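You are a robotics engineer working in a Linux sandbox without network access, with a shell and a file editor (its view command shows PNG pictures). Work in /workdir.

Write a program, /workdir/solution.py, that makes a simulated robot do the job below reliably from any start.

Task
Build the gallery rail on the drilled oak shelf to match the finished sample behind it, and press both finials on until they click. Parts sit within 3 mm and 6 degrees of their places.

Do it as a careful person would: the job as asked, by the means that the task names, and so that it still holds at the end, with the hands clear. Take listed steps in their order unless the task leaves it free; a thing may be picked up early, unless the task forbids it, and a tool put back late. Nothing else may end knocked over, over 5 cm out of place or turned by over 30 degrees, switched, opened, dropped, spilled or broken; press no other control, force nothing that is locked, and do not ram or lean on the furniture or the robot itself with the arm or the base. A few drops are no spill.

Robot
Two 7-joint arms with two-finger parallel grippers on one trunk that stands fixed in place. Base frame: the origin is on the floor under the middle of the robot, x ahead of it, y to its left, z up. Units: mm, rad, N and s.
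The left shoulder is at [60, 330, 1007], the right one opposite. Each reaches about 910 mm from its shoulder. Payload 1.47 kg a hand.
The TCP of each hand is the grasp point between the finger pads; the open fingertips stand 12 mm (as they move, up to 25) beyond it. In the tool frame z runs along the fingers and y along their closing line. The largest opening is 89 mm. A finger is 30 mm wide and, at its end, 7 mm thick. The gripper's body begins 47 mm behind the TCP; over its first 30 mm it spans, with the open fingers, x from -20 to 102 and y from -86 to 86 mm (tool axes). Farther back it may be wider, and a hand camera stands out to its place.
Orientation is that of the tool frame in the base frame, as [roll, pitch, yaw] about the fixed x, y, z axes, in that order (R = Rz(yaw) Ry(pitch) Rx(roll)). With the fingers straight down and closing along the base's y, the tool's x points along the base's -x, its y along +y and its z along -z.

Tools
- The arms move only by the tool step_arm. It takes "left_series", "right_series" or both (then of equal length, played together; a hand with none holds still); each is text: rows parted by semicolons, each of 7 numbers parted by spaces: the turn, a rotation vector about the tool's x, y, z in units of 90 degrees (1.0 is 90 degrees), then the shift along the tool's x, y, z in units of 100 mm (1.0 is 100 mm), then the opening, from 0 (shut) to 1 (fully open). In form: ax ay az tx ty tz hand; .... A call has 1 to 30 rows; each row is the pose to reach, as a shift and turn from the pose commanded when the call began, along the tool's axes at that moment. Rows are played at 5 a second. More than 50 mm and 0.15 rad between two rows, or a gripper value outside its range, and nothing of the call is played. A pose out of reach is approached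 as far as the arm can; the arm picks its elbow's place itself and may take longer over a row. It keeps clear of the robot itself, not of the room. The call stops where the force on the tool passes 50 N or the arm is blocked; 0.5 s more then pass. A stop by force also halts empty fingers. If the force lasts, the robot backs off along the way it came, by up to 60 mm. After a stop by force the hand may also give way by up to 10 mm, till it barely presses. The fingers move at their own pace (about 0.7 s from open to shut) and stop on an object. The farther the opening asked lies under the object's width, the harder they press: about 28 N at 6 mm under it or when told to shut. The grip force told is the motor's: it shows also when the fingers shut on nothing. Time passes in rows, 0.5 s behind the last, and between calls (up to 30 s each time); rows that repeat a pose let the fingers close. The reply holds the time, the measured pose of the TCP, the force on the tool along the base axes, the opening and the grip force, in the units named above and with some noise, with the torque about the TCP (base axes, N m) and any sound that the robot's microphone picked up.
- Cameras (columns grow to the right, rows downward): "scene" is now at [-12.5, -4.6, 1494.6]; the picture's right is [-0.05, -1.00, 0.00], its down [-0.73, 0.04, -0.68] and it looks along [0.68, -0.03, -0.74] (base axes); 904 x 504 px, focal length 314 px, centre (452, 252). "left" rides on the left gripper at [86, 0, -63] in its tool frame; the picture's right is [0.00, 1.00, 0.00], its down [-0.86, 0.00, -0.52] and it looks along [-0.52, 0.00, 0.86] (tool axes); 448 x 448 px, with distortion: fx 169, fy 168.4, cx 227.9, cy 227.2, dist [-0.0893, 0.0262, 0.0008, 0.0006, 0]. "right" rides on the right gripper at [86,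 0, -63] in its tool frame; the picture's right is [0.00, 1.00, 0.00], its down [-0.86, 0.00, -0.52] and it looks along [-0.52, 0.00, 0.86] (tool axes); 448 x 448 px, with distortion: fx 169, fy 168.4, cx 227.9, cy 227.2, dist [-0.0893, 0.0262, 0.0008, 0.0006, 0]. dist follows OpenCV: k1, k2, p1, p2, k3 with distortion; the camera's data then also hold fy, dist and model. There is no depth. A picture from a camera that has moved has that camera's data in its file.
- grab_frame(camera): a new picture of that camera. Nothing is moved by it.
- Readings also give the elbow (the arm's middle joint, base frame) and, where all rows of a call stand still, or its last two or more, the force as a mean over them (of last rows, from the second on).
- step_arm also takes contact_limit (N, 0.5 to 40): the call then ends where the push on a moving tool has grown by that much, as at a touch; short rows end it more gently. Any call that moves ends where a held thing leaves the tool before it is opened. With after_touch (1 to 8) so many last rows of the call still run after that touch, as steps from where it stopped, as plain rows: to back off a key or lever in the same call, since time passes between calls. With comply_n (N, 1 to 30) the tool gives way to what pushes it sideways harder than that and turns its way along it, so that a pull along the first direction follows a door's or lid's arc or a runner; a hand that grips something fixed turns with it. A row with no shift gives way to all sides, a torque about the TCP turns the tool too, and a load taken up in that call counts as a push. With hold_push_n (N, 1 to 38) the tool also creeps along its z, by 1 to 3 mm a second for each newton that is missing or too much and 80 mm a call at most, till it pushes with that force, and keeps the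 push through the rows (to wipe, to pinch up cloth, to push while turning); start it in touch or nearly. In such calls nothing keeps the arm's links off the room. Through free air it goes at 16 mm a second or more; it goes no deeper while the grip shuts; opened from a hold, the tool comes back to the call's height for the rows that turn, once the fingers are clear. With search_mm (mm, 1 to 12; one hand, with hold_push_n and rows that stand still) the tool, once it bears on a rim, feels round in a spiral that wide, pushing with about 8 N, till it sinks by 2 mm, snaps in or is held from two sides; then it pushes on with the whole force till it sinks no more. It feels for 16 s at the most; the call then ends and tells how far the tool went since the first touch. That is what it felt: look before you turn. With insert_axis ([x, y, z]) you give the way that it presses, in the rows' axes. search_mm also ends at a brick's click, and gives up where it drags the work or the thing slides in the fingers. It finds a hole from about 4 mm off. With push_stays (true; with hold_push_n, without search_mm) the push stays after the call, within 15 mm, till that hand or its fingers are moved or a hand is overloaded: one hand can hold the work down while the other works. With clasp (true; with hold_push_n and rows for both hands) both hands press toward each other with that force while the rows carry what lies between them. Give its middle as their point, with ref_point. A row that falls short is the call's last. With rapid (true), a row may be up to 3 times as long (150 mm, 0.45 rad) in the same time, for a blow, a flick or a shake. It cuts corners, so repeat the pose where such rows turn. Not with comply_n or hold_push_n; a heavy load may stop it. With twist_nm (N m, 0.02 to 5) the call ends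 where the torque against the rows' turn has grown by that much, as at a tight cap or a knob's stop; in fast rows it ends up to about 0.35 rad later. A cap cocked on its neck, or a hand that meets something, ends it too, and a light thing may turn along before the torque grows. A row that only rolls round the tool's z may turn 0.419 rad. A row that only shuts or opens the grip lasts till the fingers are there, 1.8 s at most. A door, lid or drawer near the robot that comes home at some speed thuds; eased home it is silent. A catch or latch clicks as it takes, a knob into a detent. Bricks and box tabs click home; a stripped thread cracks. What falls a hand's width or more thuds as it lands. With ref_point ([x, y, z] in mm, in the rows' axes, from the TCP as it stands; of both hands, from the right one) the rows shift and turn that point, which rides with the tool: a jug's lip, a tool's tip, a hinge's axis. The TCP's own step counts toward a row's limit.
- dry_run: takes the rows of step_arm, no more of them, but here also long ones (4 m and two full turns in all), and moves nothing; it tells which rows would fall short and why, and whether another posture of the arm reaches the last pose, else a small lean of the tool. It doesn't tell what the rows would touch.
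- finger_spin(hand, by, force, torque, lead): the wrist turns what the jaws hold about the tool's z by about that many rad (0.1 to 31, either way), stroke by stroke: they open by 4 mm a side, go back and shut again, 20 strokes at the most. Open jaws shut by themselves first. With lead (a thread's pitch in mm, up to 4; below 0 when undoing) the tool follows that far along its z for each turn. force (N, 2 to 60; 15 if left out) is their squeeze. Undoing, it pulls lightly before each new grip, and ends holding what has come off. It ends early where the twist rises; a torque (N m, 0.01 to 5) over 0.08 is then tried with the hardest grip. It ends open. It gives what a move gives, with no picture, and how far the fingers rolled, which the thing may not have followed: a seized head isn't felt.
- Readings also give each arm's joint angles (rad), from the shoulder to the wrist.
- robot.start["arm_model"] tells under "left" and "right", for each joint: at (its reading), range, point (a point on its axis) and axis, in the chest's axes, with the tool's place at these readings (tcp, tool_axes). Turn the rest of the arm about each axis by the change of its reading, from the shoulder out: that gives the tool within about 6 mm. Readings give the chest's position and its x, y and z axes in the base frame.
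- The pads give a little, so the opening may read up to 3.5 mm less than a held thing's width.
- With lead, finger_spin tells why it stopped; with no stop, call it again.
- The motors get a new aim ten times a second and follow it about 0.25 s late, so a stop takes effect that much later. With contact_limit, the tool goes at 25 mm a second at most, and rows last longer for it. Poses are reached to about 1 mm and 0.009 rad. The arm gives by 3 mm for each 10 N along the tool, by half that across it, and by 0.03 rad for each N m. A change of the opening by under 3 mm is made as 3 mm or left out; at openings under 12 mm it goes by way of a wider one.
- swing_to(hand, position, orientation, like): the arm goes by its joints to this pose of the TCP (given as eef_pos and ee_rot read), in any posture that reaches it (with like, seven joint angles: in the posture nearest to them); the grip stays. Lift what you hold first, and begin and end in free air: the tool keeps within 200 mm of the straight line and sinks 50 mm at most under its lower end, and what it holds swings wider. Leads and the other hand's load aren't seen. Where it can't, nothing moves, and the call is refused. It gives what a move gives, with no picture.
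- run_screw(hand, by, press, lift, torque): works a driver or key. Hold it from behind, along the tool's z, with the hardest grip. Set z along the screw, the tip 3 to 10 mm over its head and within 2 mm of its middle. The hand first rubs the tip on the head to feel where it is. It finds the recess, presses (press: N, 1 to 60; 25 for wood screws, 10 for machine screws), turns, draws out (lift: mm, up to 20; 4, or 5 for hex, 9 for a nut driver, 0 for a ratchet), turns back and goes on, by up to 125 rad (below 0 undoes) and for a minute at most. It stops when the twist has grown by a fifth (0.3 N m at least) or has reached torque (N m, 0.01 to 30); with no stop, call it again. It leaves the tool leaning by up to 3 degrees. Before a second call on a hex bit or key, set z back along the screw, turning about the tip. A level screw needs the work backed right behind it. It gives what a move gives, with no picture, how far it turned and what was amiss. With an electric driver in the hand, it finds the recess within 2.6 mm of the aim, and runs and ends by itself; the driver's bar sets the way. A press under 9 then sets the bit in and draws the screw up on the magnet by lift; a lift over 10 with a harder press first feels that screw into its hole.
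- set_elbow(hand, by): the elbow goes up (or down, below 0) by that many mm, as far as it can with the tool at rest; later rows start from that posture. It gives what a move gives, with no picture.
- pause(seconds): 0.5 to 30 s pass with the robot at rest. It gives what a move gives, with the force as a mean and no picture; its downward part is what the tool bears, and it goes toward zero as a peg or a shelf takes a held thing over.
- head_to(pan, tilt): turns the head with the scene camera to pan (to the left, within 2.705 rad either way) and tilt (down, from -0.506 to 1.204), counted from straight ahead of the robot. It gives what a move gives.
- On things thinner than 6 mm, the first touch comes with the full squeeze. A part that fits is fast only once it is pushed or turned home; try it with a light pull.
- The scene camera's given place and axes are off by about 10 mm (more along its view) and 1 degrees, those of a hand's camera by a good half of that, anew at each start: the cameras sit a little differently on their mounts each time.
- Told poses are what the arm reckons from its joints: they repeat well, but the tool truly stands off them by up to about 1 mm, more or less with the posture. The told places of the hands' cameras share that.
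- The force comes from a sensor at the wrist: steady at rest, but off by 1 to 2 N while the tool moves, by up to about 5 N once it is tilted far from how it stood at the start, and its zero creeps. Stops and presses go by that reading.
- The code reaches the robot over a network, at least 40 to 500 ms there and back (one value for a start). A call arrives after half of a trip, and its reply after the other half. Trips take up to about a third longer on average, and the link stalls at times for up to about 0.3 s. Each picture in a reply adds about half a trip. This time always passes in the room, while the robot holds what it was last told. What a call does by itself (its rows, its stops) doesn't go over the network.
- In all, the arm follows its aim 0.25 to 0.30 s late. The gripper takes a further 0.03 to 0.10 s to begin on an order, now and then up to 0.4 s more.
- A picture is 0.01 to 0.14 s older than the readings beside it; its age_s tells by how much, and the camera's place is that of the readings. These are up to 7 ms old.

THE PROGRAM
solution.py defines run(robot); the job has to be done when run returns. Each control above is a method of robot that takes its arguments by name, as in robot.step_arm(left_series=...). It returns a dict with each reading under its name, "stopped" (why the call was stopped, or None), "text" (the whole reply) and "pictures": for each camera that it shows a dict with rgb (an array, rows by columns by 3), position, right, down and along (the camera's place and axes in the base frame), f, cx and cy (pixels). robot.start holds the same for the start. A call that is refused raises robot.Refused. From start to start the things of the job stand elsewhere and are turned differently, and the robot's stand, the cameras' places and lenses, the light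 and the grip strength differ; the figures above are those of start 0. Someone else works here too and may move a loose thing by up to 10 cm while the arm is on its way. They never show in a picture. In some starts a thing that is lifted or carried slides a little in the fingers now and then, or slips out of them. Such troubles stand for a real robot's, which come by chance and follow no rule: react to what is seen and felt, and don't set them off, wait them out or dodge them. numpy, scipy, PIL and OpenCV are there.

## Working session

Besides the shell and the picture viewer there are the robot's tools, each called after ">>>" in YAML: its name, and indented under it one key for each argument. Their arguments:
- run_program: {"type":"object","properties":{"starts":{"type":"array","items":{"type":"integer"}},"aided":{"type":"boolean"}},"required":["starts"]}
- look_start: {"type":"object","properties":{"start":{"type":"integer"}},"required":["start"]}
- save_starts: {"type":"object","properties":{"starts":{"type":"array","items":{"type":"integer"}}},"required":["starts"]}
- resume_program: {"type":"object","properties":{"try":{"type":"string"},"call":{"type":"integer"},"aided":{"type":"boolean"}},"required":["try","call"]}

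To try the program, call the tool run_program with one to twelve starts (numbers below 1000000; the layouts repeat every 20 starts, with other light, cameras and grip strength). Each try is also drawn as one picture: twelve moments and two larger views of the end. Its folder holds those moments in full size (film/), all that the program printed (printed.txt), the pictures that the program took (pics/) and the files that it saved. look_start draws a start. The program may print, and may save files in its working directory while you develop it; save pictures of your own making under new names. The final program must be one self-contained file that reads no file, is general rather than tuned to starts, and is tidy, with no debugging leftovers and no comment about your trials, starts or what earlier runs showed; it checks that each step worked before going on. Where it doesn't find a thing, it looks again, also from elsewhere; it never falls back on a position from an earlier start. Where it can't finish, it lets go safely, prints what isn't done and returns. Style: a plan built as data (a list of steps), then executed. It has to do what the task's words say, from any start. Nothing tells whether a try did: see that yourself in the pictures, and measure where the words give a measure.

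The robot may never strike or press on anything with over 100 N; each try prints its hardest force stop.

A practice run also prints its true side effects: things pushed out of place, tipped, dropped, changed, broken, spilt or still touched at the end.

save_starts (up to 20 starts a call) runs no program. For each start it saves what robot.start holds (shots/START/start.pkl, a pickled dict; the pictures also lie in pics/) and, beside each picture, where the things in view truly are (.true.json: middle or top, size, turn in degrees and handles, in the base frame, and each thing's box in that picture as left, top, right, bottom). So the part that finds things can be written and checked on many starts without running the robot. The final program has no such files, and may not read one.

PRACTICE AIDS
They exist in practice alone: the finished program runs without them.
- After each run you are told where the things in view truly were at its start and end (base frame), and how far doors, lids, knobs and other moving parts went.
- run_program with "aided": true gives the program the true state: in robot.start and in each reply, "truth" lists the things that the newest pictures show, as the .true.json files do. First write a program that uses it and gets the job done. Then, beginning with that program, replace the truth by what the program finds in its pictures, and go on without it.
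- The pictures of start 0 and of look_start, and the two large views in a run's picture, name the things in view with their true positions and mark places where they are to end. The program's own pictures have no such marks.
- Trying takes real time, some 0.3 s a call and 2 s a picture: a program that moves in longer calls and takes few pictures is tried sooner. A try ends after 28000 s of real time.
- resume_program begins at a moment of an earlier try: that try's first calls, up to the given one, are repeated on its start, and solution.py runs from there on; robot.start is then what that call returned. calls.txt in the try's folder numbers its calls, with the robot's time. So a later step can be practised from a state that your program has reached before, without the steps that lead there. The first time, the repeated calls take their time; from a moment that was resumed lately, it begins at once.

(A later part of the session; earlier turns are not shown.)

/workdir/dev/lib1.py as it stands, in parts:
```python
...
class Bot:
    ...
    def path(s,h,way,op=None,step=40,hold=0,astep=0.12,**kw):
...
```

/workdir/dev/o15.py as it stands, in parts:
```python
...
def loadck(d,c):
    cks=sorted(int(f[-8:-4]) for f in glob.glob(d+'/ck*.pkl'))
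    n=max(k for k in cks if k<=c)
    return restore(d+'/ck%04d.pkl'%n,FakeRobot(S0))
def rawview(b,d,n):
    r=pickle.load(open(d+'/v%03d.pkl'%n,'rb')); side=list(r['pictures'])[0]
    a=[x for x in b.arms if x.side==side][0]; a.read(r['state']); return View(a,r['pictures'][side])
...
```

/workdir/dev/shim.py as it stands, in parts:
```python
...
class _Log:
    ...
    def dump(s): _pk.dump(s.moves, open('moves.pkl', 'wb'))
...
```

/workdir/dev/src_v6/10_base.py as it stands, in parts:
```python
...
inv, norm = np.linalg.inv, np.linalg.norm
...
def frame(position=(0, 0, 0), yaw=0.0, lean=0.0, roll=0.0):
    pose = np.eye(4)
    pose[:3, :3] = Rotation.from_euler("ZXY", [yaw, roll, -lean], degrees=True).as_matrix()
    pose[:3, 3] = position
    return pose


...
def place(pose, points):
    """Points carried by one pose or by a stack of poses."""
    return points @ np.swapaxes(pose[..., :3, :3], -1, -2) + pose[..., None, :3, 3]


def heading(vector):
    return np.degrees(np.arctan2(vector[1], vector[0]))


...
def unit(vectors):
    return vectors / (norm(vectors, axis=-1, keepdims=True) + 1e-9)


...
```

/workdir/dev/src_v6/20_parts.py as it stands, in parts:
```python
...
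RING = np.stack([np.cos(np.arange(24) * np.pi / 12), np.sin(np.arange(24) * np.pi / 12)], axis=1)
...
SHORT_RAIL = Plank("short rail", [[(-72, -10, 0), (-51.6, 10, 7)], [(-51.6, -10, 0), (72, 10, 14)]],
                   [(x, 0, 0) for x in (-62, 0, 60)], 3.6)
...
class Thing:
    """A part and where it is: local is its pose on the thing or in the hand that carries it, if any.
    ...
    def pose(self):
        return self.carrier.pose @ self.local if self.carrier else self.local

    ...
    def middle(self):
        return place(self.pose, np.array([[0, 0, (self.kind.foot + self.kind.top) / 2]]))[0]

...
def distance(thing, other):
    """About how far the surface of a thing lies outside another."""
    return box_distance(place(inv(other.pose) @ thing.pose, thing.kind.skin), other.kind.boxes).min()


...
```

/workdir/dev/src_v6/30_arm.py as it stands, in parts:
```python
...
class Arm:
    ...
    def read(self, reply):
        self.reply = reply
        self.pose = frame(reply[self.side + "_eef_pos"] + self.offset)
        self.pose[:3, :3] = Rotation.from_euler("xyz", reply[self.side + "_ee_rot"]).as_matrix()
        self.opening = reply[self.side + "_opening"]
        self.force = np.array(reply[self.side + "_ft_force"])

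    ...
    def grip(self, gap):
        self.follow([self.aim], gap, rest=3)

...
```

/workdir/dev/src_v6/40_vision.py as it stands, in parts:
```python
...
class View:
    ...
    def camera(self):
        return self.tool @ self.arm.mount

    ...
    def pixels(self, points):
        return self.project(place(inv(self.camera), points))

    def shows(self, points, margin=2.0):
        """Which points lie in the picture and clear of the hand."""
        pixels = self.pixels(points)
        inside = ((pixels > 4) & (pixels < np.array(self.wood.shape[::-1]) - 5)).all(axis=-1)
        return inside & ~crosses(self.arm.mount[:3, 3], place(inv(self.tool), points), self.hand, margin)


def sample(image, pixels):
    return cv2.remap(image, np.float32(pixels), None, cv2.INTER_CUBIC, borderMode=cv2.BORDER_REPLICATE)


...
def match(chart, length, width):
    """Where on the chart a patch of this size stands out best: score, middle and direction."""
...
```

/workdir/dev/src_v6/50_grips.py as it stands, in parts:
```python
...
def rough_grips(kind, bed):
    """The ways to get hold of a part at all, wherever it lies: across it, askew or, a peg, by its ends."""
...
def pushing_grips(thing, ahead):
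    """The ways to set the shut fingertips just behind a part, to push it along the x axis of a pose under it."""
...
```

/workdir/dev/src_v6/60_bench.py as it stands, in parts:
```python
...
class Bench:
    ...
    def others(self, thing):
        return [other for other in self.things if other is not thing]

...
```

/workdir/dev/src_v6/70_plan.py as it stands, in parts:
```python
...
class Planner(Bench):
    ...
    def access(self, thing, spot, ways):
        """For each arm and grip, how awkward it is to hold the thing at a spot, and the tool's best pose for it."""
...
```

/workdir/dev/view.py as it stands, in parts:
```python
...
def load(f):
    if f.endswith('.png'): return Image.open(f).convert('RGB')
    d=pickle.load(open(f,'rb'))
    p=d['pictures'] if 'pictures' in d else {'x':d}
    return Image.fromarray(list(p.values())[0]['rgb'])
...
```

View /workdir/runs/034_start234/film.png

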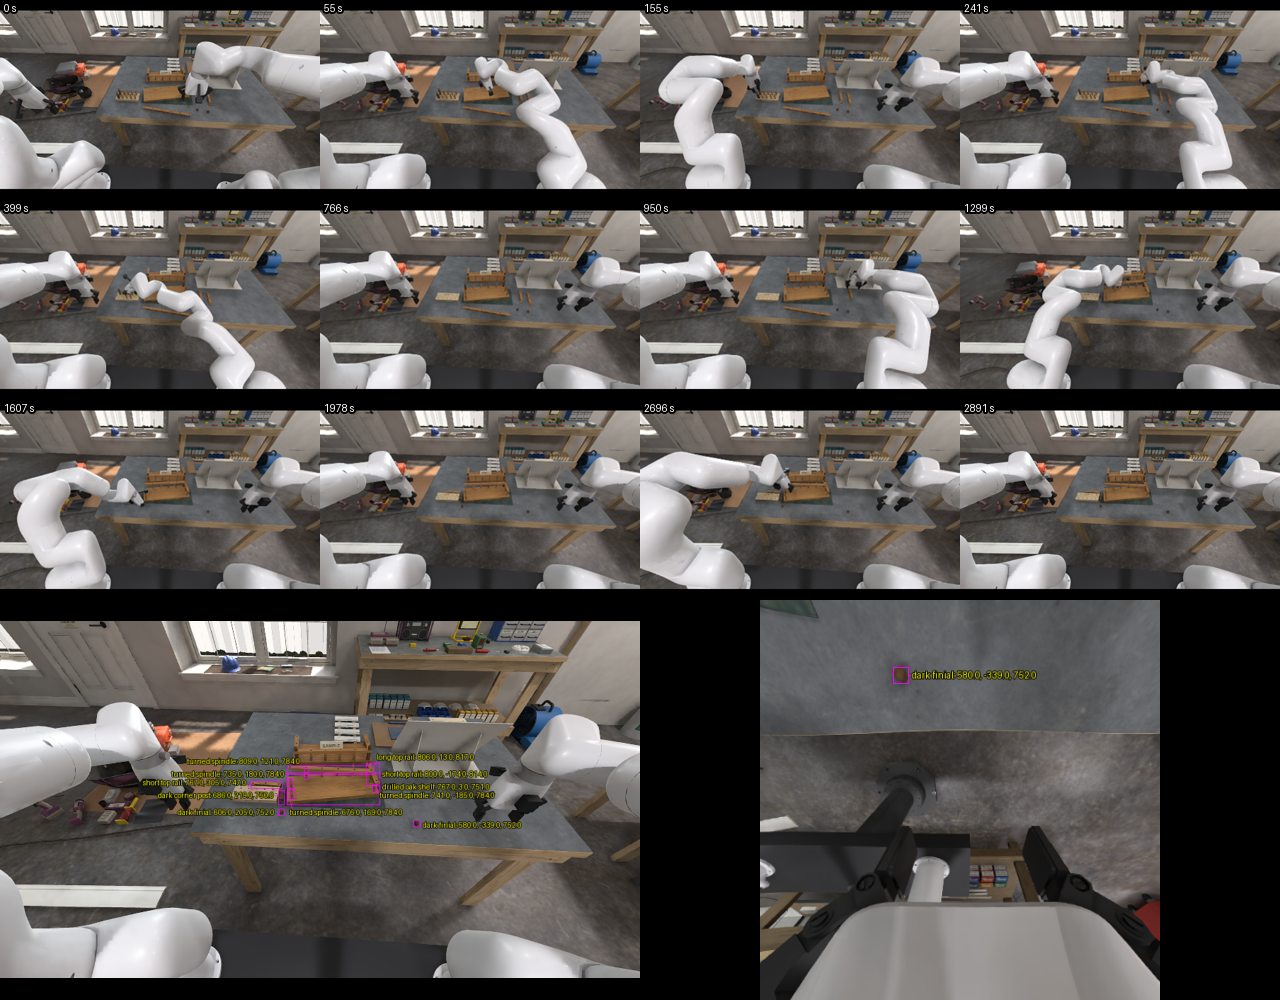

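```bash
cd /workdir; awk '{c=substr($1,3)+0; if(c>=500&&c<=800)print}' runs/034_start234/log.txt | grep -v " touch \|there?" | sed 's/  */ /g' | cut -c1-150 | head -120
```

```text
[c500 v97 t1034] ===== lay the long rail 3.38 left [564.55 -6.77 747.98] [-98.3 44.86 -0.01] grip [115.14 -0. 30.35] 36.00 -> [828.91 13.73 814.56] [-
[c504 v98 t1047] refresh long rail [-0.89 -1.16 -0.98 -0.11 0.02 0.08] 0.93
[c509 v98 t1055] gripped 20.00 [0.5 0.1 0.3] [-0.19 -0.04 -0.1 -0.06 0.01 -0.13]
[c512 v99 t1060] in hand [-0.73 -0.01 0.01 0.04 0.05 -0.02] 0.96 at [661.07 -82.33 761.28]
[c514 v100 t1064] refresh shelf [-0.62 -0.3 0.47 0.08 0.08 0.06] 1.00
[c523 v100 t1078] put [0. 0.] from [ 0.2 0.23 21.19 0.08 0.1 -0.04]
[c525 v100 t1085] put at [ 0.42 -0.4 1.09 -0.01 0.1 -0.02] 20.00
[c533 v100 t1102] press [100. -0. -30.] [ 0.17 -0.07 9. ] [-0.24 0.35 8.56] [-0.1 -0.4 0. ] 0.00
[c534 v100 t1103] press [100. -0. -30.] [ 0.29 -0.25 6. ] [-0.14 -0.55 5.66] [-0.1 -0.3 -0.1] 0.00
[c535 v100 t1104] press [100. -0. -30.] [0.37 0.03 3. ] [-0.04 0.85 3.36] [0. 0.2 1.6] 0.00
[c536 v100 t1106] press [100. -0. -30.] [-0.39 -0.59 0. ] [-0.34 0.55 3.26] [0.6 0.9 3.9] 0.00
[c537 v100 t1107] press [100. -0. -30.] [-1.01 -1.07 -3. ] [-0.04 0.55 2.96] [0.1 0.9 6.1] 0.00
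[c538 v100 t1109] press [100. -0. -30.] [-1.77 -1.54 -6. ] [-0.04 0.35 2.86] [0.8 0.8 7.7] 0.00
[c540 v100 t1113] TROUBLE the long rail stands proud
[c564 v109 t1157] refresh shelf [-0.41 0.19 -0.26 0.14 0.11 0.08] 0.99
[c564 v109 t1157] refresh rack [ 0.26 -0.04 0.28 -0.1 0. 0.03] 0.97
[c564 v109 t1157] refresh finial [-0.22 0.32 -0.12 0. 0. 10.83] 0.98
[c564 v109 t1157] refresh finial [-0. 0.12 -0.08 0. 0. 5.2 ] 0.96
[c564 v109 t1157] ===== lay the long rail 2.46 left [827.86 13.7 814.56] [-79.73 0.04 35. ] grip [72. 8.66 19.36] 36.00 -> [827.86 13.7 814.56] [-79.7
[c568 v110 t1171] refresh shelf [-0.25 -0.19 -0.01 -0. 0.05 0.02] 0.76
[c568 v110 t1171] refresh long rail [ 1.12 -0.02 1.77 -0.01 0.02 0.37] 0.92
[c573 v110 t1180] gripped 24.10 [0.1 0.3 0.9] [ 0.93 0.3 -1.01 -0.11 0.23 -0.1 ]
[c576 v111 t1185] in hand [-0.11 0.4 -0.47 -0.48 0.34 -0.27] 0.67 at [634.27 -46.85 764.07]
[c576 v111 t1185] in hand, slack [-0.06 0.49 -0.85 -3.76 0.73 -0.14] 0.77
[c578 v112 t1191] refresh shelf [ 0.17 0.03 0.55 -0.03 0.04 0.04] 1.00
[c585 v112 t1201] put [0. 0.] from [-0.18 0.07 20.65 0.1 -0.02 -0.04]
[c587 v112 t1206] put at [-0.01 -0.64 6.61 -0.13 0.33 0.19] 24.10
[c590 v112 t1211] put at [-0.36 -2. 6.41 -0.13 0.33 0.19] 24.10
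[c593 v112 t1216] put at [ 0.66 -1.13 6.61 -0.13 0.33 0.07] 24.10
[c596 v112 t1220] put at [-0.52 0.61 6.64 -0.13 0.27 0.07] 24.10
[c599 v112 t1225] put at [-0.73 0.04 6.54 -0.13 0.27 0.07] 24.10
[c602 v112 t1229] put at [-0.74 -1.69 6.14 -0.13 0.27 0.07] 24.10
[c605 v112 t1234] put at [ 0.6 0.3 6.69 -0.13 0.38 0.07] 24.10
[c608 v112 t1238] put at [-0.32 1.15 6.66 -0.24 0.27 0.07] 24.10
[c611 v112 t1242] put [2. 0.] from [-0.27 -1.75 21.42 0.04 -0.13 -0.04]
[c613 v112 t1246] put at [-0.31 -1.5 15.95 -0.13 -0.13 -0.04] 23.70
[c616 v112 t1251] put at [-0.66 -2.62 14.05 -0.13 -0.13 -0.16] 23.70
[c619 v112 t1256] put at [ 0.22 -1.76 11.66 -0.24 0.27 -0.04] 23.70
[c622 v112 t1260] put at [-1.38 -1.03 11.64 -0.13 0.27 -0.04] 23.70
[c625 v112 t1265] put at [-1.87 -1.74 11.4 -0.13 0.15 -0.04] 23.70
[c628 v112 t1269] put at [-2.08 -2.31 10.9 -0.13 0.15 -0.04] 23.70
[c631 v112 t1274] put at [-0.52 -1.58 10.7 -0.13 0.15 -0.04] 23.70
[c634 v112 t1278] put at [-1.46 -0.67 10.84 -0.36 0.15 -0.04] 23.70
[c639 v112 t1284] put [-1. 1.73] from [ 1.57 0.55 20.52 0.04 -0.13 -0.04]
[c641 v112 t1289] put at [ 1.57 0.95 13.42 -0.24 0.15 -0.04] 23.10
[c644 v112 t1293] put at [ 1.46 0.16 13.38 -0.24 0.04 -0.04] 23.10
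[c647 v112 t1298] put at [ 2.94 1.01 13.58 -0.24 0.04 -0.04] 23.10
[c650 v112 t1302] put at [ 2.21 0.13 13.56 -0.13 0.04 0.07] 23.10
[c653 v112 t1307] put at [ 0.75 -0.62 13.36 -0.13 0.04 0.07] 23.10
[c656 v112 t1311] put at [ 1.1 -1.28 13.07 -0.19 0.04 -0.04] 23.10
[c659 v112 t1316] put at [ 1.79 -0.68 13.53 -0.13 0.1 -0.04] 23.10
[c662 v112 t1320] put at [ 2.27 -1. 13.58 -0.24 0.04 -0.04] 22.80
[c664 v112 t1322] SLID 24.10 14.00 [-0.4 0.5 -0.5]
[c667 v113 t1328] in hand [ 0.12 0.29 0.26 0. 0.72 -0.09] 0.01 at [645.16 -58.19 777.78]
[c667 v113 t1328] in hand, slack [ 1.55 -5.17 -5.24 0.59 -1.73 0.41] 0.16
[c667 v113 t1328] TROUBLE the long rail does not sit in the fingers as it should
[c695 v122 t1382] refresh shelf [ 0.32 0.43 0.13 -0.01 0.06 0.05] 0.99
[c695 v122 t1382] refresh rack [-0.14 -0.03 -0.26 -0.06 0.07 -0.02] 0.96
[c695 v122 t1382] refresh finial [ 0.52 0.02 -0. 0.01 -0.01 6.39] 0.98
[c695 v122 t1382] refresh finial [ 0.36 -0.4 0.77 -0.01 0.01 4.52] 0.98
[c701 v125 t1399] fit 0.99 [ -0. 1. -0. 751.47]
[c701 v125 t1399] lead long rail 0.98 [626.13 -58.23 740.56 98.05 0. ] -> 1.00 [626.52 -58.5 751.47] [-0. 1. -0.] 
[c701 v125 t1399] FOUND long rail [626.52 -58.5 751.47] None
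[c701 v125 t1399] ===== turn over right [-0. 1. -0.] 0.30
[c703 v126 t1407] refresh long rail [-0.1 0.11 0.4 -0.01 -0. -0.15] 1.00
[c708 v126 t1416] gripped 14.00 [0.8 0.5 0.8] [ 0.3 -0.16 0.1 0.09 -0.21 -0.12]
[c713 v126 t1432] gripped 20.00 [ 1.1 -0.3 1.6] [-0.34 -0.92 -0.01 0.19 -0.17 0.15]
[c727 v129 t1463] fit 0.93 [ -0. 0. 1. 740.]
[c727 v129 t1463] laid 1.00 [576.35 1.13 747.74] [-0. 0. 1.] False
[c727 v129 t1463] ===== lay the long rail 3.20 left [576.35 1.13 747.74] [-89.92 45.06 -0.01] grip [115.14 -0. 30.35] 36.00 -> [828.1 14.03 814.56] [-
[c729 v130 t1473] refresh long rail [ 0.84 -0.76 -0.56 0.02 0. -0.06] 0.95
[c734 v130 t1481] gripped 20.00 [0.5 0.7 0.5] [-0.01 0.25 -0.23 0. -0.06 0.03]
[c737 v131 t1486] in hand [-0.7 0.25 -0.63 -0.13 -0.05 0.12] 0.96 at [671.77 -93.61 760.42]
[c739 v132 t1490] refresh shelf [-0.47 -0.31 0.43 -0.02 -0.14 -0.03] 1.00
[c748 v132 t1502] put [0. 0.] from [-0.14 0.2 19.68 0.18 -0.04 -0.04]
[c750 v132 t1509] put at [-0.13 -0.1 0.53 0.1 0.19 -0.13] 20.00
[c758 v132 t1527] press [100. -0. -30.] [ 0.09 -0.09 9. ] [-0.18 0.29 8.96] [0.1 0.2 0.7] 0.00
[c759 v132 t1528] press [100. -0. -30.] [ 0.18 -0.24 6. ] [0.02 0.19 5.86] [0.1 0. 0.6] 0.00
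[c760 v132 t1530] press [100. -0. -30.] [ 0.17 -0.33 3. ] [-0.18 0.29 3.26] [0.1 0.1 0.9] 0.00
[c761 v132 t1531] press [100. -0. -30.] [ 0.26 -0.47 0. ] [ 0.22 -0.21 3.06] [-0.5 0.8 3.3] 0.00
[c762 v132 t1532] press [100. -0. -30.] [-0.64 -0.56 -3. ] [0.32 0.29 2.56] [-0.1 0.2 5.7] 0.00
[c763 v132 t1534] press [100. -0. -30.] [-1.58 -0.91 -6. ] [0.22 0.09 2.36] [0.3 0.8 7.6] 0.00
[c771 v132 t1550] press [-80. 0. 20.] [-0.11 -0.16 9. ] [ 0.11 0.32 10.13] [0. 0. 0.2] 0.00
[c772 v132 t1551] press [-80. 0. 20.] [-0.16 -0.32 6. ] [ 0.41 -0.78 7.43] [-0.2 0.1 0.5] 0.00
[c773 v132 t1553] press [-80. 0. 20.] [-0.37 0.07 3. ] [0.01 0.02 3.73] [-0.4 0. 0.2] 0.00
[c774 v132 t1554] press [-80. 0. 20.] [-0.37 0.06 -0. ] [ 0.31 -0.18 1.03] [ 0.2 -0.6 0.2] 0.00
[c775 v132 t1556] press [-80. 0. 20.] [-0.53 0.15 -3. ] [ 0.01 -0.08 -1.57] [ 0. -0.6 1.5] 0.00
[c776 v132 t1557] press [-80. 0. 20.] [-1.32 0.37 -6. ] [-0.39 -0.08 -1.77] [ 0.5 -0.2 3.7] 0.00
[c777 v132 t1558] press [-80. 0. 20.] [-1.92 0.6 -9. ] [ 0.41 1.22 -2.17] [-0.3 0. 6. ] 0.00
[c778 v132 t1560] press [-80. 0. 20.] [ -2.91 0.17 -12. ] [-0.69 1.32 -3.87] [-0.1 0.8 6.7] 0.00
[c779 v132 t1561] press [-80. 0. 20.] [ -3.36 -0.3 -15. ] [-0.49 1.42 -4.27] [-0.3 1.8 9.4] 0.00
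[c781 v132 t1564] ===== set a finial on its post 0.38 left [ 594.9 -256.34 753.28] [-46.24 20.02 0. ] grip [ 4.9 -5.83 30.71] 35.00 -> [795.36 190.8 8
[c783 v133 t1570] refresh finial [-0.41 -0.26 -0.23 0.01 -0.01 -3.09] 0.88
[c788 v133 t1579] gripped 18.50 [0.6 0.6 0.1] [ 0.61 -0.2 0.24 0.13 0.15 -0.17]
[c791 v134 t1587] in hand [ 0.34 0.08 0.28 -0. 0.12 -0. ] 0.29 at [770.74 250.77 770.15]
[c793 v135 t1591] refresh shelf [ 1.06 0.03 0.48 -0.02 0.04 -0.02] 1.00
[c795 v135 t1594] put [0. 0.] from [ 0.12 -0.14 13.63 0.05 -0.12 0.2 ]
[c799 v135 t1603] TROUBLE the finial has shifted in the fingers
```

```bash
cd /workdir; cat dev/tr.py; python dev/tr.py runs/034_start234 "post,rail,shelf" 97 135 2>&1 | cut -c1-200 | head -50
```

```text
import pickle,sys,numpy as np
d=sys.argv[1]; pat=sys.argv[2].split(','); a,b=int(sys.argv[3]),int(sys.argv[4]); last={}
for n in range(a,b+1):
    try: r=pickle.load(open('%s/v%03d.pkl'%(d,n),'rb'))
    except FileNotFoundError: break
    T=r['truth']; T=T['things'] if isinstance(T,dict) else T
    out=[]
    for t in T:
        if any(p in t['name'] for p in pat):
            key=(t['name'],tuple(t['centre']),t.get('tilt'))
            if key not in last: last[key]=1; out.append('%s %s t%s y%s'%(t['name'].split()[-1] if 'rail' not in t['name'] else t['name'].split()[0],t['centre'],t.get('tilt'),t.get('yaw')))
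    if out: print('v%d c%d'%(n,r['calls']),'; '.join(out))
v97 c504 shelf [767.0, 3.0, 751.0] t0 y100.0; post [861.0, -163.0, 791.0] t0 y160.0; post [796.0, 191.0, 791.0] t0 y-170.0; short [800.0, -174.0, 814.0] t0 y100.0; long [564.0, -8.0, 747.0] t0 y-98.0
v98 c512 long [661.0, -82.0, 760.0] t0 y-80.0; shelf [1016.0, 9.0, 792.0] t0 y-85.0
v99 c514 short [734.0, 180.0, 814.0] t0 y101.0; long [828.0, 14.0, 861.0] t0 y-80.0
v100 c546 short [735.0, 180.0, 814.0] t0 y100.0; long [828.0, 14.0, 817.0] t6 y-80.0
v110 c576 long [634.0, -46.0, 764.0] t7 y-80.0
v111 c578 long [826.0, 13.0, 861.0] t6 y-80.0
v112 c667 post [860.0, -163.0, 791.0] t0 y146.0; short [767.0, 305.0, 747.0] t0 y177.0; post [686.0, 219.0, 750.0] t90 y-85.0; long [647.0, -58.0, 793.0] t56 y-81.0
v113 c677 long [627.0, -58.0, 751.0] t88 y-82.0
v126 c723 long [577.0, 1.0, 747.0] t0 y-90.0
v130 c737 long [671.0, -93.0, 760.0] t0 y-80.0
v131 c739 long [828.0, 15.0, 861.0] t0 y-80.0
v132 c783 long [829.0, 14.0, 817.0] t6 y-80.0
v135 c809 long [822.0, 12.0, 823.0] t13 y-82.0
```

```bash
cd /workdir; for x in "209 77 80" "203 84 100" "215 133 136" "217 82 96" "214 98 102"; do set -- $x; echo $1; python dev/tr.py runs/033_start$1 "long" $2 $3 | cut -c1-120; done; cat dev/mv.py; python dev/mv.py runs/034_start234 522 533 | cut -c1-220
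```

```text
209
v77 c473 long [682.0, -9.0, 861.0] t0 y-90.0
v78 c507 long [683.0, -10.0, 817.0] t1 y-90.0
203
v84 c481 long [791.0, 5.0, 860.0] t0 y-81.0
v85 c507 long [791.0, 6.0, 814.0] t0 y-81.0
v95 c538 long [620.0, -54.0, 759.0] t0 y-82.0
v96 c540 long [790.0, 5.0, 857.0] t3 y-81.0
215
v133 c665 long [694.0, 96.0, 860.0] t0 y-89.0
v134 c713 long [693.0, 96.0, 817.0] t4 y-89.0
217
v82 c447 long [682.0, 41.0, 861.0] t0 y-90.0
v83 c476 long [683.0, 41.0, 817.0] t4 y-90.0
v93 c507 long [636.0, 39.0, 763.0] t1 y-90.0
v94 c509 long [684.0, 40.0, 861.0] t1 y-90.0
v95 c547 long [683.0, 40.0, 814.0] t0 y-90.0
214
v98 c518 long [828.0, 14.0, 861.0] t0 y-79.0
v99 c563 long [828.0, 14.0, 814.0] t0 y-80.0
import sys,pickle,numpy as np
np.set_printoptions(precision=2,suppress=True,linewidth=200)
M=pickle.load(open(sys.argv[1]+'/moves.pkl','rb'))
a,b=int(sys.argv[2]),int(sys.argv[3]); full=len(sys.argv)>4
for c,name,kw,d in M:
    if a<=c<=b:
        s='left' if ('left_series' in kw or kw.get('hand')=='left') else 'right'
        n=kw.get(s+'_series','').count(';')+1
        print(c,name,s,'rows',n,{k:v for k,v in kw.items() if 'series' not in k},'t',d['time'],'pos',d[s+'_eef_pos'],'F',d[s+'_ft_force'],'T',d[s+'_wrist_torque'],'op',d[s+'_opening'],'stop',d['stopped'])
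        if full: print('    ',[l for l in d['text'].split('\n') if not l.startswith(('left_','right_','chest','head','time'))], d[s+'_joint angles'])
522 step_arm left rows 2 {} t 1076.4 pos [808.0, 126.1, 859.2] F [0.5, 0.0, -0.6] T [0.1, 0.09, -0.07] op 20.0 stop None
523 step_arm left rows 2 {} t 1077.6 pos [807.9, 126.7, 859.3] F [0.2, -0.2, -0.1] T [0.18, 0.07, -0.03] op 20.0 stop None
524 step_arm left rows 29 {'contact_limit': 2} t 1083.1 pos [808.2, 126.9, 839.3] F [-0.3, 0.5, 0.7] T [-0.12, 0.02, -0.03] op 20.0 stop stopped in row 23 (left hand): the force on the tool changed by as much as was aske
525 step_arm left rows 3 {} t 1084.6 pos [808.4, 127.0, 839.2] F [-0.7, 1.1, 2.7] T [-0.15, 0.04, -0.06] op 20.0 stop None
526 step_arm left rows 4 {} t 1086.5 pos [808.5, 126.9, 837.4] F [0.3, -0.3, 0.0] T [0.05, 0.06, -0.04] op 35.6 stop None
527 step_arm left rows 2 {} t 1087.7 pos [808.5, 127.5, 883.1] F [0.4, 0.2, 0.2] T [0.04, 0.05, -0.05] op 35.6 stop None
528 step_arm left rows 1 {} t 1088.9 pos [808.8, 128.8, 924.8] F [0.6, 0.4, 0.1] T [0.02, 0.11, -0.07] op 35.6 stop None
529 swing_to left rows 1 {'hand': 'left', 'position': [430.1, 450.0, 987.0], 'orientation': [3.141592653589793, 0, 0], 'like': [-0.3, -0.3, 0.0, 2.3, 0.0, 1.1, -0.3]} t 1092.1 pos [430.2, 450.5, 987.7] F [0.6, -0.1, 0.5]
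530 step_arm right rows 20 {} t 1097.4 pos [847.4, -128.5, 875.6] F [0.8, 0.6, 0.4] T [-0.08, 0.13, -0.02] op 0.0 stop None
531 step_arm right rows 1 {} t 1098.6 pos [847.8, -129.3, 858.3] F [0.6, 0.9, 0.8] T [-0.13, 0.14, -0.04] op 0.0 stop None
532 step_arm right rows 3 {} t 1100.1 pos [847.7, -129.3, 858.1] F [0.9, 0.7, 0.8] T [-0.1, 0.18, -0.02] op 0.0 stop None
533 step_arm right rows 3 {} t 1101.5 pos [847.8, -129.1, 854.7] F [0.8, 0.3, 0.8] T [-0.05, 0.15, 0.01] op 0.0 stop None
```

```bash
cd /workdir; for d in runs/033_start214 runs/034_start223 runs/034_start230; do echo $d; awk '/===== lay the long/{p=1} /===== set a finial/{p=0} p' $d/log.txt | grep "=====\|put at\|eased\|press" | awk '/press/{l=$0; if(prev&&substr($1,3)+0>pc+2)print prev; prev=l; pc=substr($1,3)+0; next}{print} END{print prev}' | sed 's/  */ /g' | cut -c1-150 | tail -7; done; echo; grep -h eased runs/034*/log.txt | sed 's/  */ /g'; cat dev/view.py | head -30
```

```text
runs/033_start214
[c504 v96 t947] ===== lay the long rail 3.20 left [564.18 -7.37 747.83] [-98.09 45.08 -0.01] grip [115.14 -0. 30.35] 36.00 -> [828.32 14.04 814.6 ] [-
[c523 v99 t986] put at [-0.01 0.36 16.5 -0.01 0.01 0.02] 19.90
[c531 v99 t999] put at [-0.38 -1.14 0.76 -0.09 0.24 -0.24] 19.90
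[c545 v99 t1023] press [100. -0. -30.] [-0.17 -0.34 -2.58] [-0.17 -0.34 -2.58] [ 0.8 -0.8 6.8] 0.00
[c559 v99 t1046] press [-80. 0. 20.] [-0.3 -0.26 -1.38] [-0.3 -0.26 -1.38] [-0.4 -0.8 7.3] 0.00
runs/034_start223
[c410 v80 t746] ===== lay the long rail 1.75 left [552.02 -8.85 746.86] [-100.48 35.02 0. ] grip [78.11 0. 31.16] 36.00 -> [791.09 6.19 813.83] [-81.6
[c429 v83 t781] put at [-0.21 -0.08 -0.47 -0.01 -0.2 0.09] 20.00
[c443 v83 t805] press [100. -0. -20.] [-1.9 -0.6 -9. ] [-0.33 0.01 -1.39] [0.7 0. 7.2] 0.00
[c458 v83 t829] press [-60. 0. 15.] [-2.5 -0.07 -9. ] [ 0.16 0.1 -0.13] [ 0.1 -0.2 9. ] 0.00
runs/034_start230
[c438 v79 t805] put at [-1.31 0.57 0.41 0.13 0.12 0.01] 20.00
[c440 v79 t808] ===== lay the long rail 2.40 left [705.98 59.97 825.19] [-96.31 -13.52 35. ] grip [ 3.91 -8.36 18.94] 36.00 -> [822.68 50.19 814.7 ] [
[c461 v82 t852] put at [-0.04 0.5 3.8 -0.14 -0.53 0.24] 24.40
[c464 v82 t857] eased 1.40 [-1.17 0.8 3.62 -0.02 -0.57 0.22] [-0.7 0.7 3.3]
[c467 v82 t860] eased -2.40 [ 0.99 0.97 4.02 -0.04 -0.46 0.22] [-0.7 1.1 3.5]
[c481 v82 t883] press [ 90. -0. -20.] [-1.43 -1.29 -9. ] [ 0.18 0.16 -2.36] [0.4 0.1 7.3] 0.00
[c497 v82 t908] press [-80. 0. 25.] [-2.09 -0.03 -9. ] [-0.18 -0.08 -1.95] [1.4 0.4 7.1] 0.00

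[c464 v82 t857] eased 1.40 [-1.17 0.8 3.62 -0.02 -0.57 0.22] [-0.7 0.7 3.3]
[c467 v82 t860] eased -2.40 [ 0.99 0.97 4.02 -0.04 -0.46 0.22] [-0.7 1.1 3.5]
[c418 v80 t818] eased 1.40 [ 1.08 0.41 3.32 -0.18 0.18 0.03] [-0.3 -0.2 3.4]
[c421 v80 t823] eased -2.40 [-0.06 -0.36 3.52 -0.12 0.06 0.03] [-0.7 0.4 3.6]
[c631 v133 t1396] eased 1.40 [ 2.44 -0.44 5.01 0.03 0.3 0.1 ] [ 0.1 -0.7 1.9]
[c634 v133 t1401] eased -2.40 [ 0.3 -0.03 0.23 -0.13 -0.39 0.03] [-0.2 -0.9 3.3]
[c394 v76 t754] eased 1.40 [ 1.63 -0.15 0.41 -0.01 -0.53 0.04] [-0.7 -0.5 3.3]
import sys, pickle, numpy as np
from PIL import Image, ImageDraw
def load(f):
    if f.endswith('.png'): return Image.open(f).convert('RGB')
    d=pickle.load(open(f,'rb'))
    p=d['pictures'] if 'pictures' in d else {'x':d}
    return Image.fromarray(list(p.values())[0]['rgb'])
def sheet(files, scale=2, cols=2, crop=None, rot=True, out='/workdir/dev/v.png'):
    ims=[]
    for f in files:
        im=load(f)
        if crop: im=im.crop(crop)
        if rot: im=im.rotate(180)
        im=im.resize((int(im.width*scale),int(im.height*scale)),Image.BICUBIC)
        ImageDraw.Draw(im).text((4,4),f.split('/')[-1],fill=(255,255,0))
        ims.append(im)
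    w=max(i.width for i in ims); h=max(i.height for i in ims)
    W=Image.new('RGB',(w*min(cols,len(ims)),h*((len(ims)+cols-1)//cols)))
    for i,im in enumerate(ims): W.paste(im,((i%cols)*w,(i//cols)*h))
    W.save(out)
if __name__=='__main__':
    import argparse
    a=argparse.ArgumentParser(); a.add_argument('f',nargs='+'); a.add_argument('-s',type=float,default=2); a.add_argument('-c',type=int,default=2); a.add_argument('--crop'); a.add_argument('--norot',action='store_true'); a.add_argument('-o',default='/workdir/dev/v.png')
    a=a.parse_args()
    sheet(a.f,a.s,a.c,tuple(map(int,a.crop.split(','))) if a.crop else None,not a.norot,a.o)
```

```bash
cd /workdir; awk '/TROUBLE/{p=1} /===== lay the long/{p=0} p' runs/034_start256/log.txt | grep -v " touch \|there?\|refresh\|put " | sed 's/  */ /g' | cut -c1-170 | head -60; echo; awk '/===== set a fin/{p=1} p' runs/034_start245/log.txt | grep -v " touch \|press \[" | sed 's/  */ /g' | cut -c1-170 | head -40
```

```text
[c395 v73 t853] TROUBLE the short rail slipped out of the fingers
[c427 v85 t926] fit 0.97 [ 0. 1. -0. 750.87]
[c427 v85 t926] lead short rail 0.91 [687.18 218.58 742.1 170.66 -0.77] -> 1.00 [683.88 216.08 750.87] [ 0. 1. -0.] 
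[c427 v85 t926] FOUND short rail [683.88 216.08 750.87] None
[c427 v85 t926] ===== clear away 0.39 right [547.49 14.21 747.67] [85.88 0.06 -0.01] grip [ 0. -0. 27.09] 36.00 -> [555. 25. 747.5] [90. -0. 0.]
[c437 v86 t956] gripped 19.90 [-0.8 -0.2 -1. ] [-0.09 -0.06 -0.53 -0.08 -0.17 -0.01]
[c450 v89 t982] fit 0.98 [ 0. -0. 1. 740.67]
[c450 v89 t982] laid 1.00 [556.47 23.62 747.67] [ 0. -0. 1.] False
[c450 v89 t982] ===== clear away 0.54 left [556.47 23.62 747.67] [-90.11 -0.02 0. ] grip [-0. 0. 27.09] 36.00 -> [595. -25. 747.5] [-90. -0. 0.]
[c457 v90 t1006] gripped 19.90 [-0.8 -0.4 -0.3] [-0.08 0.47 -0.54 0.09 0.13 -0.1 ]
[c470 v93 t1033] fit 0.89 [ 0. 0. 1. 739.97]
[c470 v93 t1033] laid 1.00 [594.68 -24.65 747.68] [0. 0. 1.] False
[c470 v93 t1033] TROUBLE no way to lay a short rail
[c494 v102 t1084] TROUBLE no way to lay a short rail
[c518 v111 t1136] TROUBLE no way to lay a short rail
[c542 v120 t1188] ===== push out 3.64 left [683.88 216.21 751.83] [ 80.33 -0. -20. ] grip [89.81 19.51 -1. ] 0 -> [644.45 222.93 751.83] [ 80.33 -0. -20. ]
[c555 v123 t1223] fit 0.98 [ 0. 1. -0. 749.74]
[c555 v123 t1223] laid 1.00 [644.51 227.67 750.5 ] [ 0. 1. -0.] False
[c555 v123 t1223] ===== turn over left [ 0. 1. -0.] 0.00
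[c562 v124 t1238] gripped 14.10 [-0.6 0.1 0.4] [ 0.44 -0.09 0.17 0.2 -0.13 -0.26]
[c567 v124 t1254] gripped 19.90 [-0.2 -0.2 -1.1] [ 0.48 0.89 -0.08 -0.12 -0.06 0.34]
[c581 v127 t1290] fit 0.88 [ 0. 0. 1. 739.26]
[c581 v127 t1290] laid 1.00 [534.61 -49.91 747.5 ] [0. 0. 1.] False
[c581 v127 t1290] ===== lay a short rail 0.15 left [534.61 -49.91 747.5 ] [-90.17 15. 0. ] grip [ 3.51 -0. 30.12] 36.00 -> [746.05 170.46 814.49] [-0.14 14.94 -0. ]
[c592 v128 t1315] gripped 19.90 [-0.4 0. 0.3] [-0.01 0.01 -0.18 0.02 -0.28 -0.24]
[c595 v129 t1322] in hand [-0.01 -0.05 -0.52 0.02 0.02 0.01] 0.96 at [733.42 219.26 782.5 ]

[c464 v79 t765] ===== set a finial on its post 0.30 right [ 568.17 -327.28 752.39] [-48.38 10. -0. ] grip [ 4.29 0.76 29.32] 35.00 -> [ 682.78 -189.89 832.34] [49.91 10.0
[c466 v80 t770] refresh finial [ 0.1 -0.33 -0.24 0. 0. -0.9 ] 0.97
[c471 v80 t777] gripped 17.90 [-0.3 0.2 0.1] [ 0.25 -0.35 -0.34 0.11 0.09 -0.12]
[c474 v81 t783] in hand [-0.13 -0.33 -0.11 0.01 -0.02 -0. ] 0.27 at [ 635.2 -201.67 764.66]
[c476 v82 t786] refresh shelf [ 0.36 0. 0.12 -0.17 -0.05 0.09] 1.00
[c478 v82 t788] put [0. 0.] from [ 0.2 0.26 14.11 -0.14 -0.1 0.22]
[c482 v82 t795] put at [-0.88 0.9 2.31 -0.1 -0.04 0.21] 17.90
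[c486 v83 t799] there? finial [ 683.14 -189.89 820.59] [0.96]
[c486 v83 t799] TROUBLE the finial did not stay where it was put
[c510 v92 t833] refresh shelf [-0.42 -0.67 -0.01 -0.02 0.02 -0.09] 1.00
[c510 v92 t833] refresh rack [-0.26 -0.44 -0.42 -0.14 0.04 -0.01] 0.89
[c510 v92 t833] refresh finial [ 0.4 -0.43 0.14 -0. 0. -3.71] 0.93
[c510 v92 t833] there? finial [ 682.44 -190.46 820.59] [1.08 1.94]
[c516 v95 t846] lead finial 0.50 [ 704.69 -223.87 739.64 83.11 0. ] -> 0.24 [ 699.2 -202.04 772.45] [0. 0. 1.] rough
[c522 v98 t853] lead finial 0.42 [ 698.82 -208.56 760.7 89.11 0. ] -> 0.30 [ 696.52 -197.56 770. ] [-1. 0. 0.] rough
[c522 v98 t853] FOUND finial [ 682.44 -190.46 832.34] seat
[c522 v98 t853] ===== set a finial on its post 0.27 right [ 682.44 -190.46 832.34] [39.91 20.02 0.01] grip [-5.81 -4.89 30.71] 35.00 -> [ 682.44 -190.46 832.34] [39.91 20
[c524 v99 t857] refresh shelf [ 0.82 0. 0.25 -0.24 -0.12 0.13] 0.99
[c524 v99 t857] refresh finial [-0.46 -0.62 -0.06 0. 0. -5.37] 0.79
[c529 v99 t864] gripped 18.30 [-0.3 0.5 0.4] [ 0.41 -0.05 -0.44 -0.02 0.21 -0.05]
[c532 v100 t867] in hand [-0.46 0.22 -0.37 -0.01 -0.19 -0. ] 0.41 at [ 683.66 -237.76 763.9 ]
[c534 v101 t870] refresh shelf [ 0.11 0. 0.04 -0.08 -0.02 0.04] 0.99
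[c537 v101 t874] put [0. 0.] from [-0.07 0.08 14.55 0.07 0.09 -0.1 ]
[c539 v101 t878] put at [ 0.57 -0.58 -0.14 0.15 -0. -0.1 ] 18.30
[c543 v102 t883] there? finial [ 683.37 -190.45 820.59] [1.28]
[c554 v102 t898] extra {'heard': 'snap'}
[c556 v102 t901] ===== set a finial on its post 0.15 left [ 546.58 -184.73 752.66] [-47.51 10. -0. ] grip [ 3.78 -2.18 29.32] 35.00 -> [682.85 169.54 832.4 ] [-39.92 10.0
[c560 v103 t910] refresh finial [-0.54 0.58 -0.18 0.01 -0. 4.59] 0.99
[c568 v103 t920] gripped 17.90 [-0.5 0.3 1.2] [-0.05 0.04 0.15 -0.43 -0.09 0.28]
[c571 v104 t926] in hand [0.08 0.22 0.13 0.04 0.01 0. ] 0.95 at [634.42 180.54 765.58]
[c573 v105 t929] refresh shelf [ 0.23 0. 0.07 0.09 -0.03 -0.05] 1.00
[c576 v105 t932] put [0. 0.] from [-0.01 -0.01 13.37 0.06 -0.05 -0.04]
[c578 v105 t937] put at [-0.05 0.47 2.37 -0.01 0.06 -0.02] 17.90
[c582 v106 t941] there? finial [683.08 169.55 820.65] [1.82]
[c592 v106 t956] extra {'heard': 'snap'}
```

```bash
cd /workdir/dev; cat > o30.py <<'EOF'
exec(open('/workdir/dev/o15.py').read().split("if __name__")[0])
for c in (427,494,542):
  b=loadck('/workdir/runs/034_start256',c)
  thing=[t for t in b.unplaced if t.kind is SHORT_RAIL and t.overturned][0]; self=b
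  print(c,thing.middle,heading(thing.pose[:,0]),b.table,b.rack.middle,b.shelf.middle, thing.pose[2,:3])
  grips, level = rough_grips(thing.kind, thing.bed), thing.pose @ inv(thing.bed)
  least = {other: min(distance(thing, other), 0) - 2 for other in self.others(thing)}
  for yaw in heading(level[:, 0]) + np.arange(0, 360, 90):
    ahead, ends = frame(level[:3, 3], yaw), []
    track = [Thing(thing.kind, frame(step * ahead[:3, 0]) @ thing.pose, rough=True) for step in range(0, 131, 10)]
    for count, spot in enumerate(track):
        if spot.middle[0] < 520 or any(distance(spot, other) < least[other] for other in least): break
        if count % 3 == 1:
            cost = self.access(thing, spot, grips)[0] + [grip.cost for grip in grips]
            ends.append((spot, np.sort(cost, axis=None)[3] + count / 10))
    ways=pushing_grips(thing, ahead)
    st=b.access(thing,track[0],ways)[0]
    print(' yaw %.0f'%yaw,count,[round(e[1],1) for e in ends],'start ok',np.isfinite(st).sum(),[ (np.isfinite(b.access(thing,s,ways)[0]+st)).sum() for s,_ in ends])
EOF
python o30.py; grep -h "there? finial" ../runs/02[3-9]*/log.txt ../runs/03*/log.txt | sed 's/.*\] \[//; s/\]//' | tr ' ' '\n' | grep . | sort -n | awk '{printf "%s ",$1} END{print ""}' | cut -c1-700
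```

```text
427 [683.88 216.08 750.87] -9.901286879000121 740.4958892520885 [700.03 335.84 749.51] [745.24  -9.43 752.  ] [ 0.  1. -0.]
 yaw -10 5 [np.float64(inf), np.float64(inf)] start ok 102 [np.int64(95), np.int64(65)]
 yaw 80 13 [np.float64(inf), np.float64(inf), np.float64(inf), np.float64(inf), np.float64(inf)] start ok 0 [np.int64(0), np.int64(0), np.int64(0), np.int64(0), np.int64(0)]
 yaw 170 13 [np.float64(inf), np.float64(1.2), np.float64(0.9), np.float64(1.4), np.float64(1.8)] start ok 0 [np.int64(0), np.int64(0), np.int64(0), np.int64(0), np.int64(0)]
 yaw 260 1 [] start ok 0 []
494 [684.85 216.29 751.87] -9.811140599637337 740.4958892520885 [700.6  335.97 749.51] [745.29  -9.4  752.  ] [0. 1. 0.]
 yaw -10 6 [np.float64(inf), np.float64(inf)] start ok 101 [np.int64(95), np.int64(65)]
 yaw 80 13 [np.float64(inf), np.float64(inf), np.float64(inf), np.float64(inf), np.float64(inf)] start ok 0 [np.int64(0), np.int64(0), np.int64(0), np.int64(0), np.int64(0)]
 yaw 170 13 [np.float64(inf), np.float64(1.2), np.float64(1.0), np.float64(1.2), np.float64(1.5)] start ok 0 [np.int64(0), np.int64(0), np.int64(0), np.int64(0), np.int64(0)]
 yaw 260 1 [] start ok 0 []
542 [683.88 216.21 751.83] -9.673562147088452 740.4958892520885 [700.76 335.74 749.51] [745.55  -9.54 752.  ] [0. 1. 0.]
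 yaw -10 6 [np.float64(inf), np.float64(inf)] start ok 102 [np.int64(95), np.int64(65)]
 yaw 80 13 [np.float64(inf), np.float64(inf), np.float64(inf), np.float64(inf), np.float64(inf)] start ok 0 [np.int64(0), np.int64(0), np.int64(0), np.int64(0), np.int64(0)]
 yaw 170 13 [np.float64(inf), np.float64(1.1), np.float64(0.9), np.float64(1.2), np.float64(1.5)] start ok 2 [np.int64(2), np.int64(2), np.int64(0), np.int64(0), np.int64(0)]
 yaw 260 1 [] start ok 0 []
-0.11 -0.03 -0.01 0.06 0.08 0.09 0.11 0.12 0.14 0.15 0.15 0.16 0.18 0.18 0.18 0.19 0.19 0.2 0.21 0.21 0.21 0.23 0.24 0.25 0.26 0.26 0.27 0.27 0.27 0.3 0.31 0.31 0.31 0.32 0.34 0.35 0.36 0.36 0.36 0.37 0.37 0.38 0.4 0.43 0.44 0.44 0.47 0.47 0.49 0.49 0.49 0.49 0.5 0.5 0.5 0.51 0.51 0.52 0.57 0.58 0.58 0.6 0.6 0.62 0.62 0.63 0.63 0.64 0.67 0.7 0.75 0.75 0.76 0.76 0.77 0.77 0.77 0.78 0.87 0.87 0.96 1.08 1.28 1.35 1.41 1.45 1.53 1.55 1.55 1.55 1.56 1.56 1.58 1.58 1.59 1.59 1.62 1.62 1.65 1.66 1.67 1.67 1.67 1.68 1.69 1.72 1.73 1.75 1.75 1.76 1.77 1.77 1.78 1.79 1.8 1.81 1.81 1.82 1.82 1.82 1.82 1.83 1.84 1.84 1.85 1.85 1.86 1.86 1.87 1.88 1.88 1.89 1.9 1.91 1.92 1.93 1.94 1.94 1.99 1.99 2. 2. 2.
```

```bash
cd /workdir; grep -n -A7 "^def redness\|^def woodiness\|^def sample" dev/src/4*.py; sed -n '/^class View/,/^def find_edges/p' dev/src/40_vision.py; cd dev; cat > o31.py <<'EOF'
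exec(open('/workdir/dev/o15.py').read().split("if __name__")[0])
rows=[]
for d in sorted(glob.glob('/workdir/runs/02[3-9]*')+glob.glob('/workdir/runs/03*')):
    if not os.path.exists(d+'/log.txt') or not glob.glob(d+'/ck*'): continue
    b=None
    for l in open(d+'/log.txt'):
        m=re.match(r'\[c(\d+) v(\d+) t\d+\]\s+there\? finial \[(.*?)\] \[(.*?)\]',l)
        if not m: continue
        c,v=int(m[1]),int(m[2]); p=np.array(m[3].split(),float); s=np.array(m[4].split(),float)
        try: b=loadck(d,c)
        except Exception as e: continue
        ns=[v-1] if len(s)==1 else range(max(v-9,0),v)
        for n in ns:
            r=pickle.load(open(d+'/v%03d.pkl'%n,'rb'))
            if r['truth'] is None: continue
            V=rawview(b,d,n); T=r['truth']; T=T['things'] if isinstance(T,dict) else T
            ring=p+np.c_[6.8*RING[::2],np.zeros(12)]
            if not V.shows(ring).all() or unit(V.camera[:3,3]-p)[2]<0.6 or norm(V.camera[:3,3]-p)>260: continue
            if not any('long' in t['name'] and abs(t['centre'][2]-814)<1.5 for t in T): continue
            there=any('finial' in t['name'] and norm(np.array(t['centre'])-p-[0,0,13])<6 for t in T)
            sh=b.shelf.pose; loc=place(inv(sh),p[None])[0]
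            ref=place(sh,np.array([loc+[dx,-np.sign(loc[1])*dy,0] for dy in (24,30,36,42,48,54) for dx in (-5,5)]))
            cols=sample(V.rgb,V.pixels(np.array([ring,ref])))
            rows.append((d[-12:],n,there,len(s)==1,cols))
pickle.dump(rows,open('/tmp/fin.pkl','wb')); print(len(rows))
EOF
python o31.py
```

```text
dev/src/40_vision.py:40:def sample(image, pixels):
dev/src/40_vision.py-41-    return cv2.remap(image, np.float32(pixels), None, cv2.INTER_CUBIC, borderMode=cv2.BORDER_REPLICATE)
dev/src/40_vision.py-42-
dev/src/40_vision.py-43-
dev/src/40_vision.py-44-Marks = namedtuple("Marks", "view points pixels normals offsets clear")
dev/src/40_vision.py-45-
dev/src/40_vision.py-46-
dev/src/40_vision.py-47-def find_edges(view, thing, pose, others, span):
--
dev/src/40_vision.py:135:def woodiness(rgb):
dev/src/40_vision.py-136-    return np.clip(((rgb[..., 0] - rgb[..., 2]) / (rgb[..., 0] + rgb[..., 2] + 10) - 0.06) / 0.08, 0, 1)
dev/src/40_vision.py-137-
dev/src/40_vision.py-138-
dev/src/40_vision.py:139:def redness(rgb):
dev/src/40_vision.py-140-    """About 0 for oak and for grey, 0.03 and more for the dark wood."""
dev/src/40_vision.py-141-    return rgb @ np.float32([1, -2, 1]) / (rgb.sum(axis=-1) + 40)
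dev/src/40_vision.py-142-
dev/src/40_vision.py-143-
dev/src/40_vision.py-144-def to_cells(points):
dev/src/40_vision.py-145-    return (points[..., :2] - AREA[0]) / CELL
dev/src/40_vision.py-146-
class View:
    """A picture from a hand's camera, balanced so that the table is grey and wood is red minus blue."""

    def __init__(self, arm, picture):
        self.arm, self.tool, self.lens = arm, arm.pose, picture
        self.hand = hand_boxes(arm.opening)[:9]
        rgb = cv2.GaussianBlur(np.float32(picture["rgb"]), (0, 0), 0.7)
        pixels = rgb[::4, ::4].reshape(-1, 3)
        bright = pixels.max(axis=1)
        grey = pixels[(np.ptp(pixels, axis=1) < 0.25 * bright) & (bright > 30) & (bright < 200)]
        self.rgb = rgb * np.float32(80 / np.median(grey[:, 1]) / np.median(grey / grey[:, 1:2], axis=0))
        self.wood = self.rgb[..., 0] - self.rgb[..., 2]

    @property
    def camera(self):
        return self.tool @ self.arm.mount

    def project(self, points):
        """Pixels of points that are given in the camera's frame."""
        x, y = np.moveaxis(np.clip(points[..., :2] / np.maximum(points[..., 2:], 1e-3), -2.5, 2.5), -1, 0)
        k1, k2, p1, p2, k3 = self.lens["dist"]
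        r2 = x * x + y * y
        radial = 1 + r2 * (k1 + r2 * (k2 + r2 * k3))
        column = self.lens["f"] * (x * radial + 2 * p1 * x * y + p2 * (r2 + 2 * x * x)) + self.lens["cx"]
        row = self.lens["fy"] * (y * radial + 2 * p2 * x * y + p1 * (r2 + 2 * y * y)) + self.lens["cy"]
        return np.stack([column, row], axis=-1)

    def pixels(self, points):
        return self.project(place(inv(self.camera), points))

    def shows(self, points, margin=2.0):
        """Which points lie in the picture and clear of the hand."""
        pixels = self.pixels(points)
        inside = ((pixels > 4) & (pixels < np.array(self.wood.shape[::-1]) - 5)).all(axis=-1)
        return inside & ~crosses(self.arm.mount[:3, 3], place(inv(self.tool), points), self.hand, margin)


def sample(image, pixels):
    return cv2.remap(image, np.float32(pixels), None, cv2.INTER_CUBIC, borderMode=cv2.BORDER_REPLICATE)


Marks = namedtuple("Marks", "view points pixels normals offsets clear")


def find_edges(view, thing, pose, others, span):
181
```

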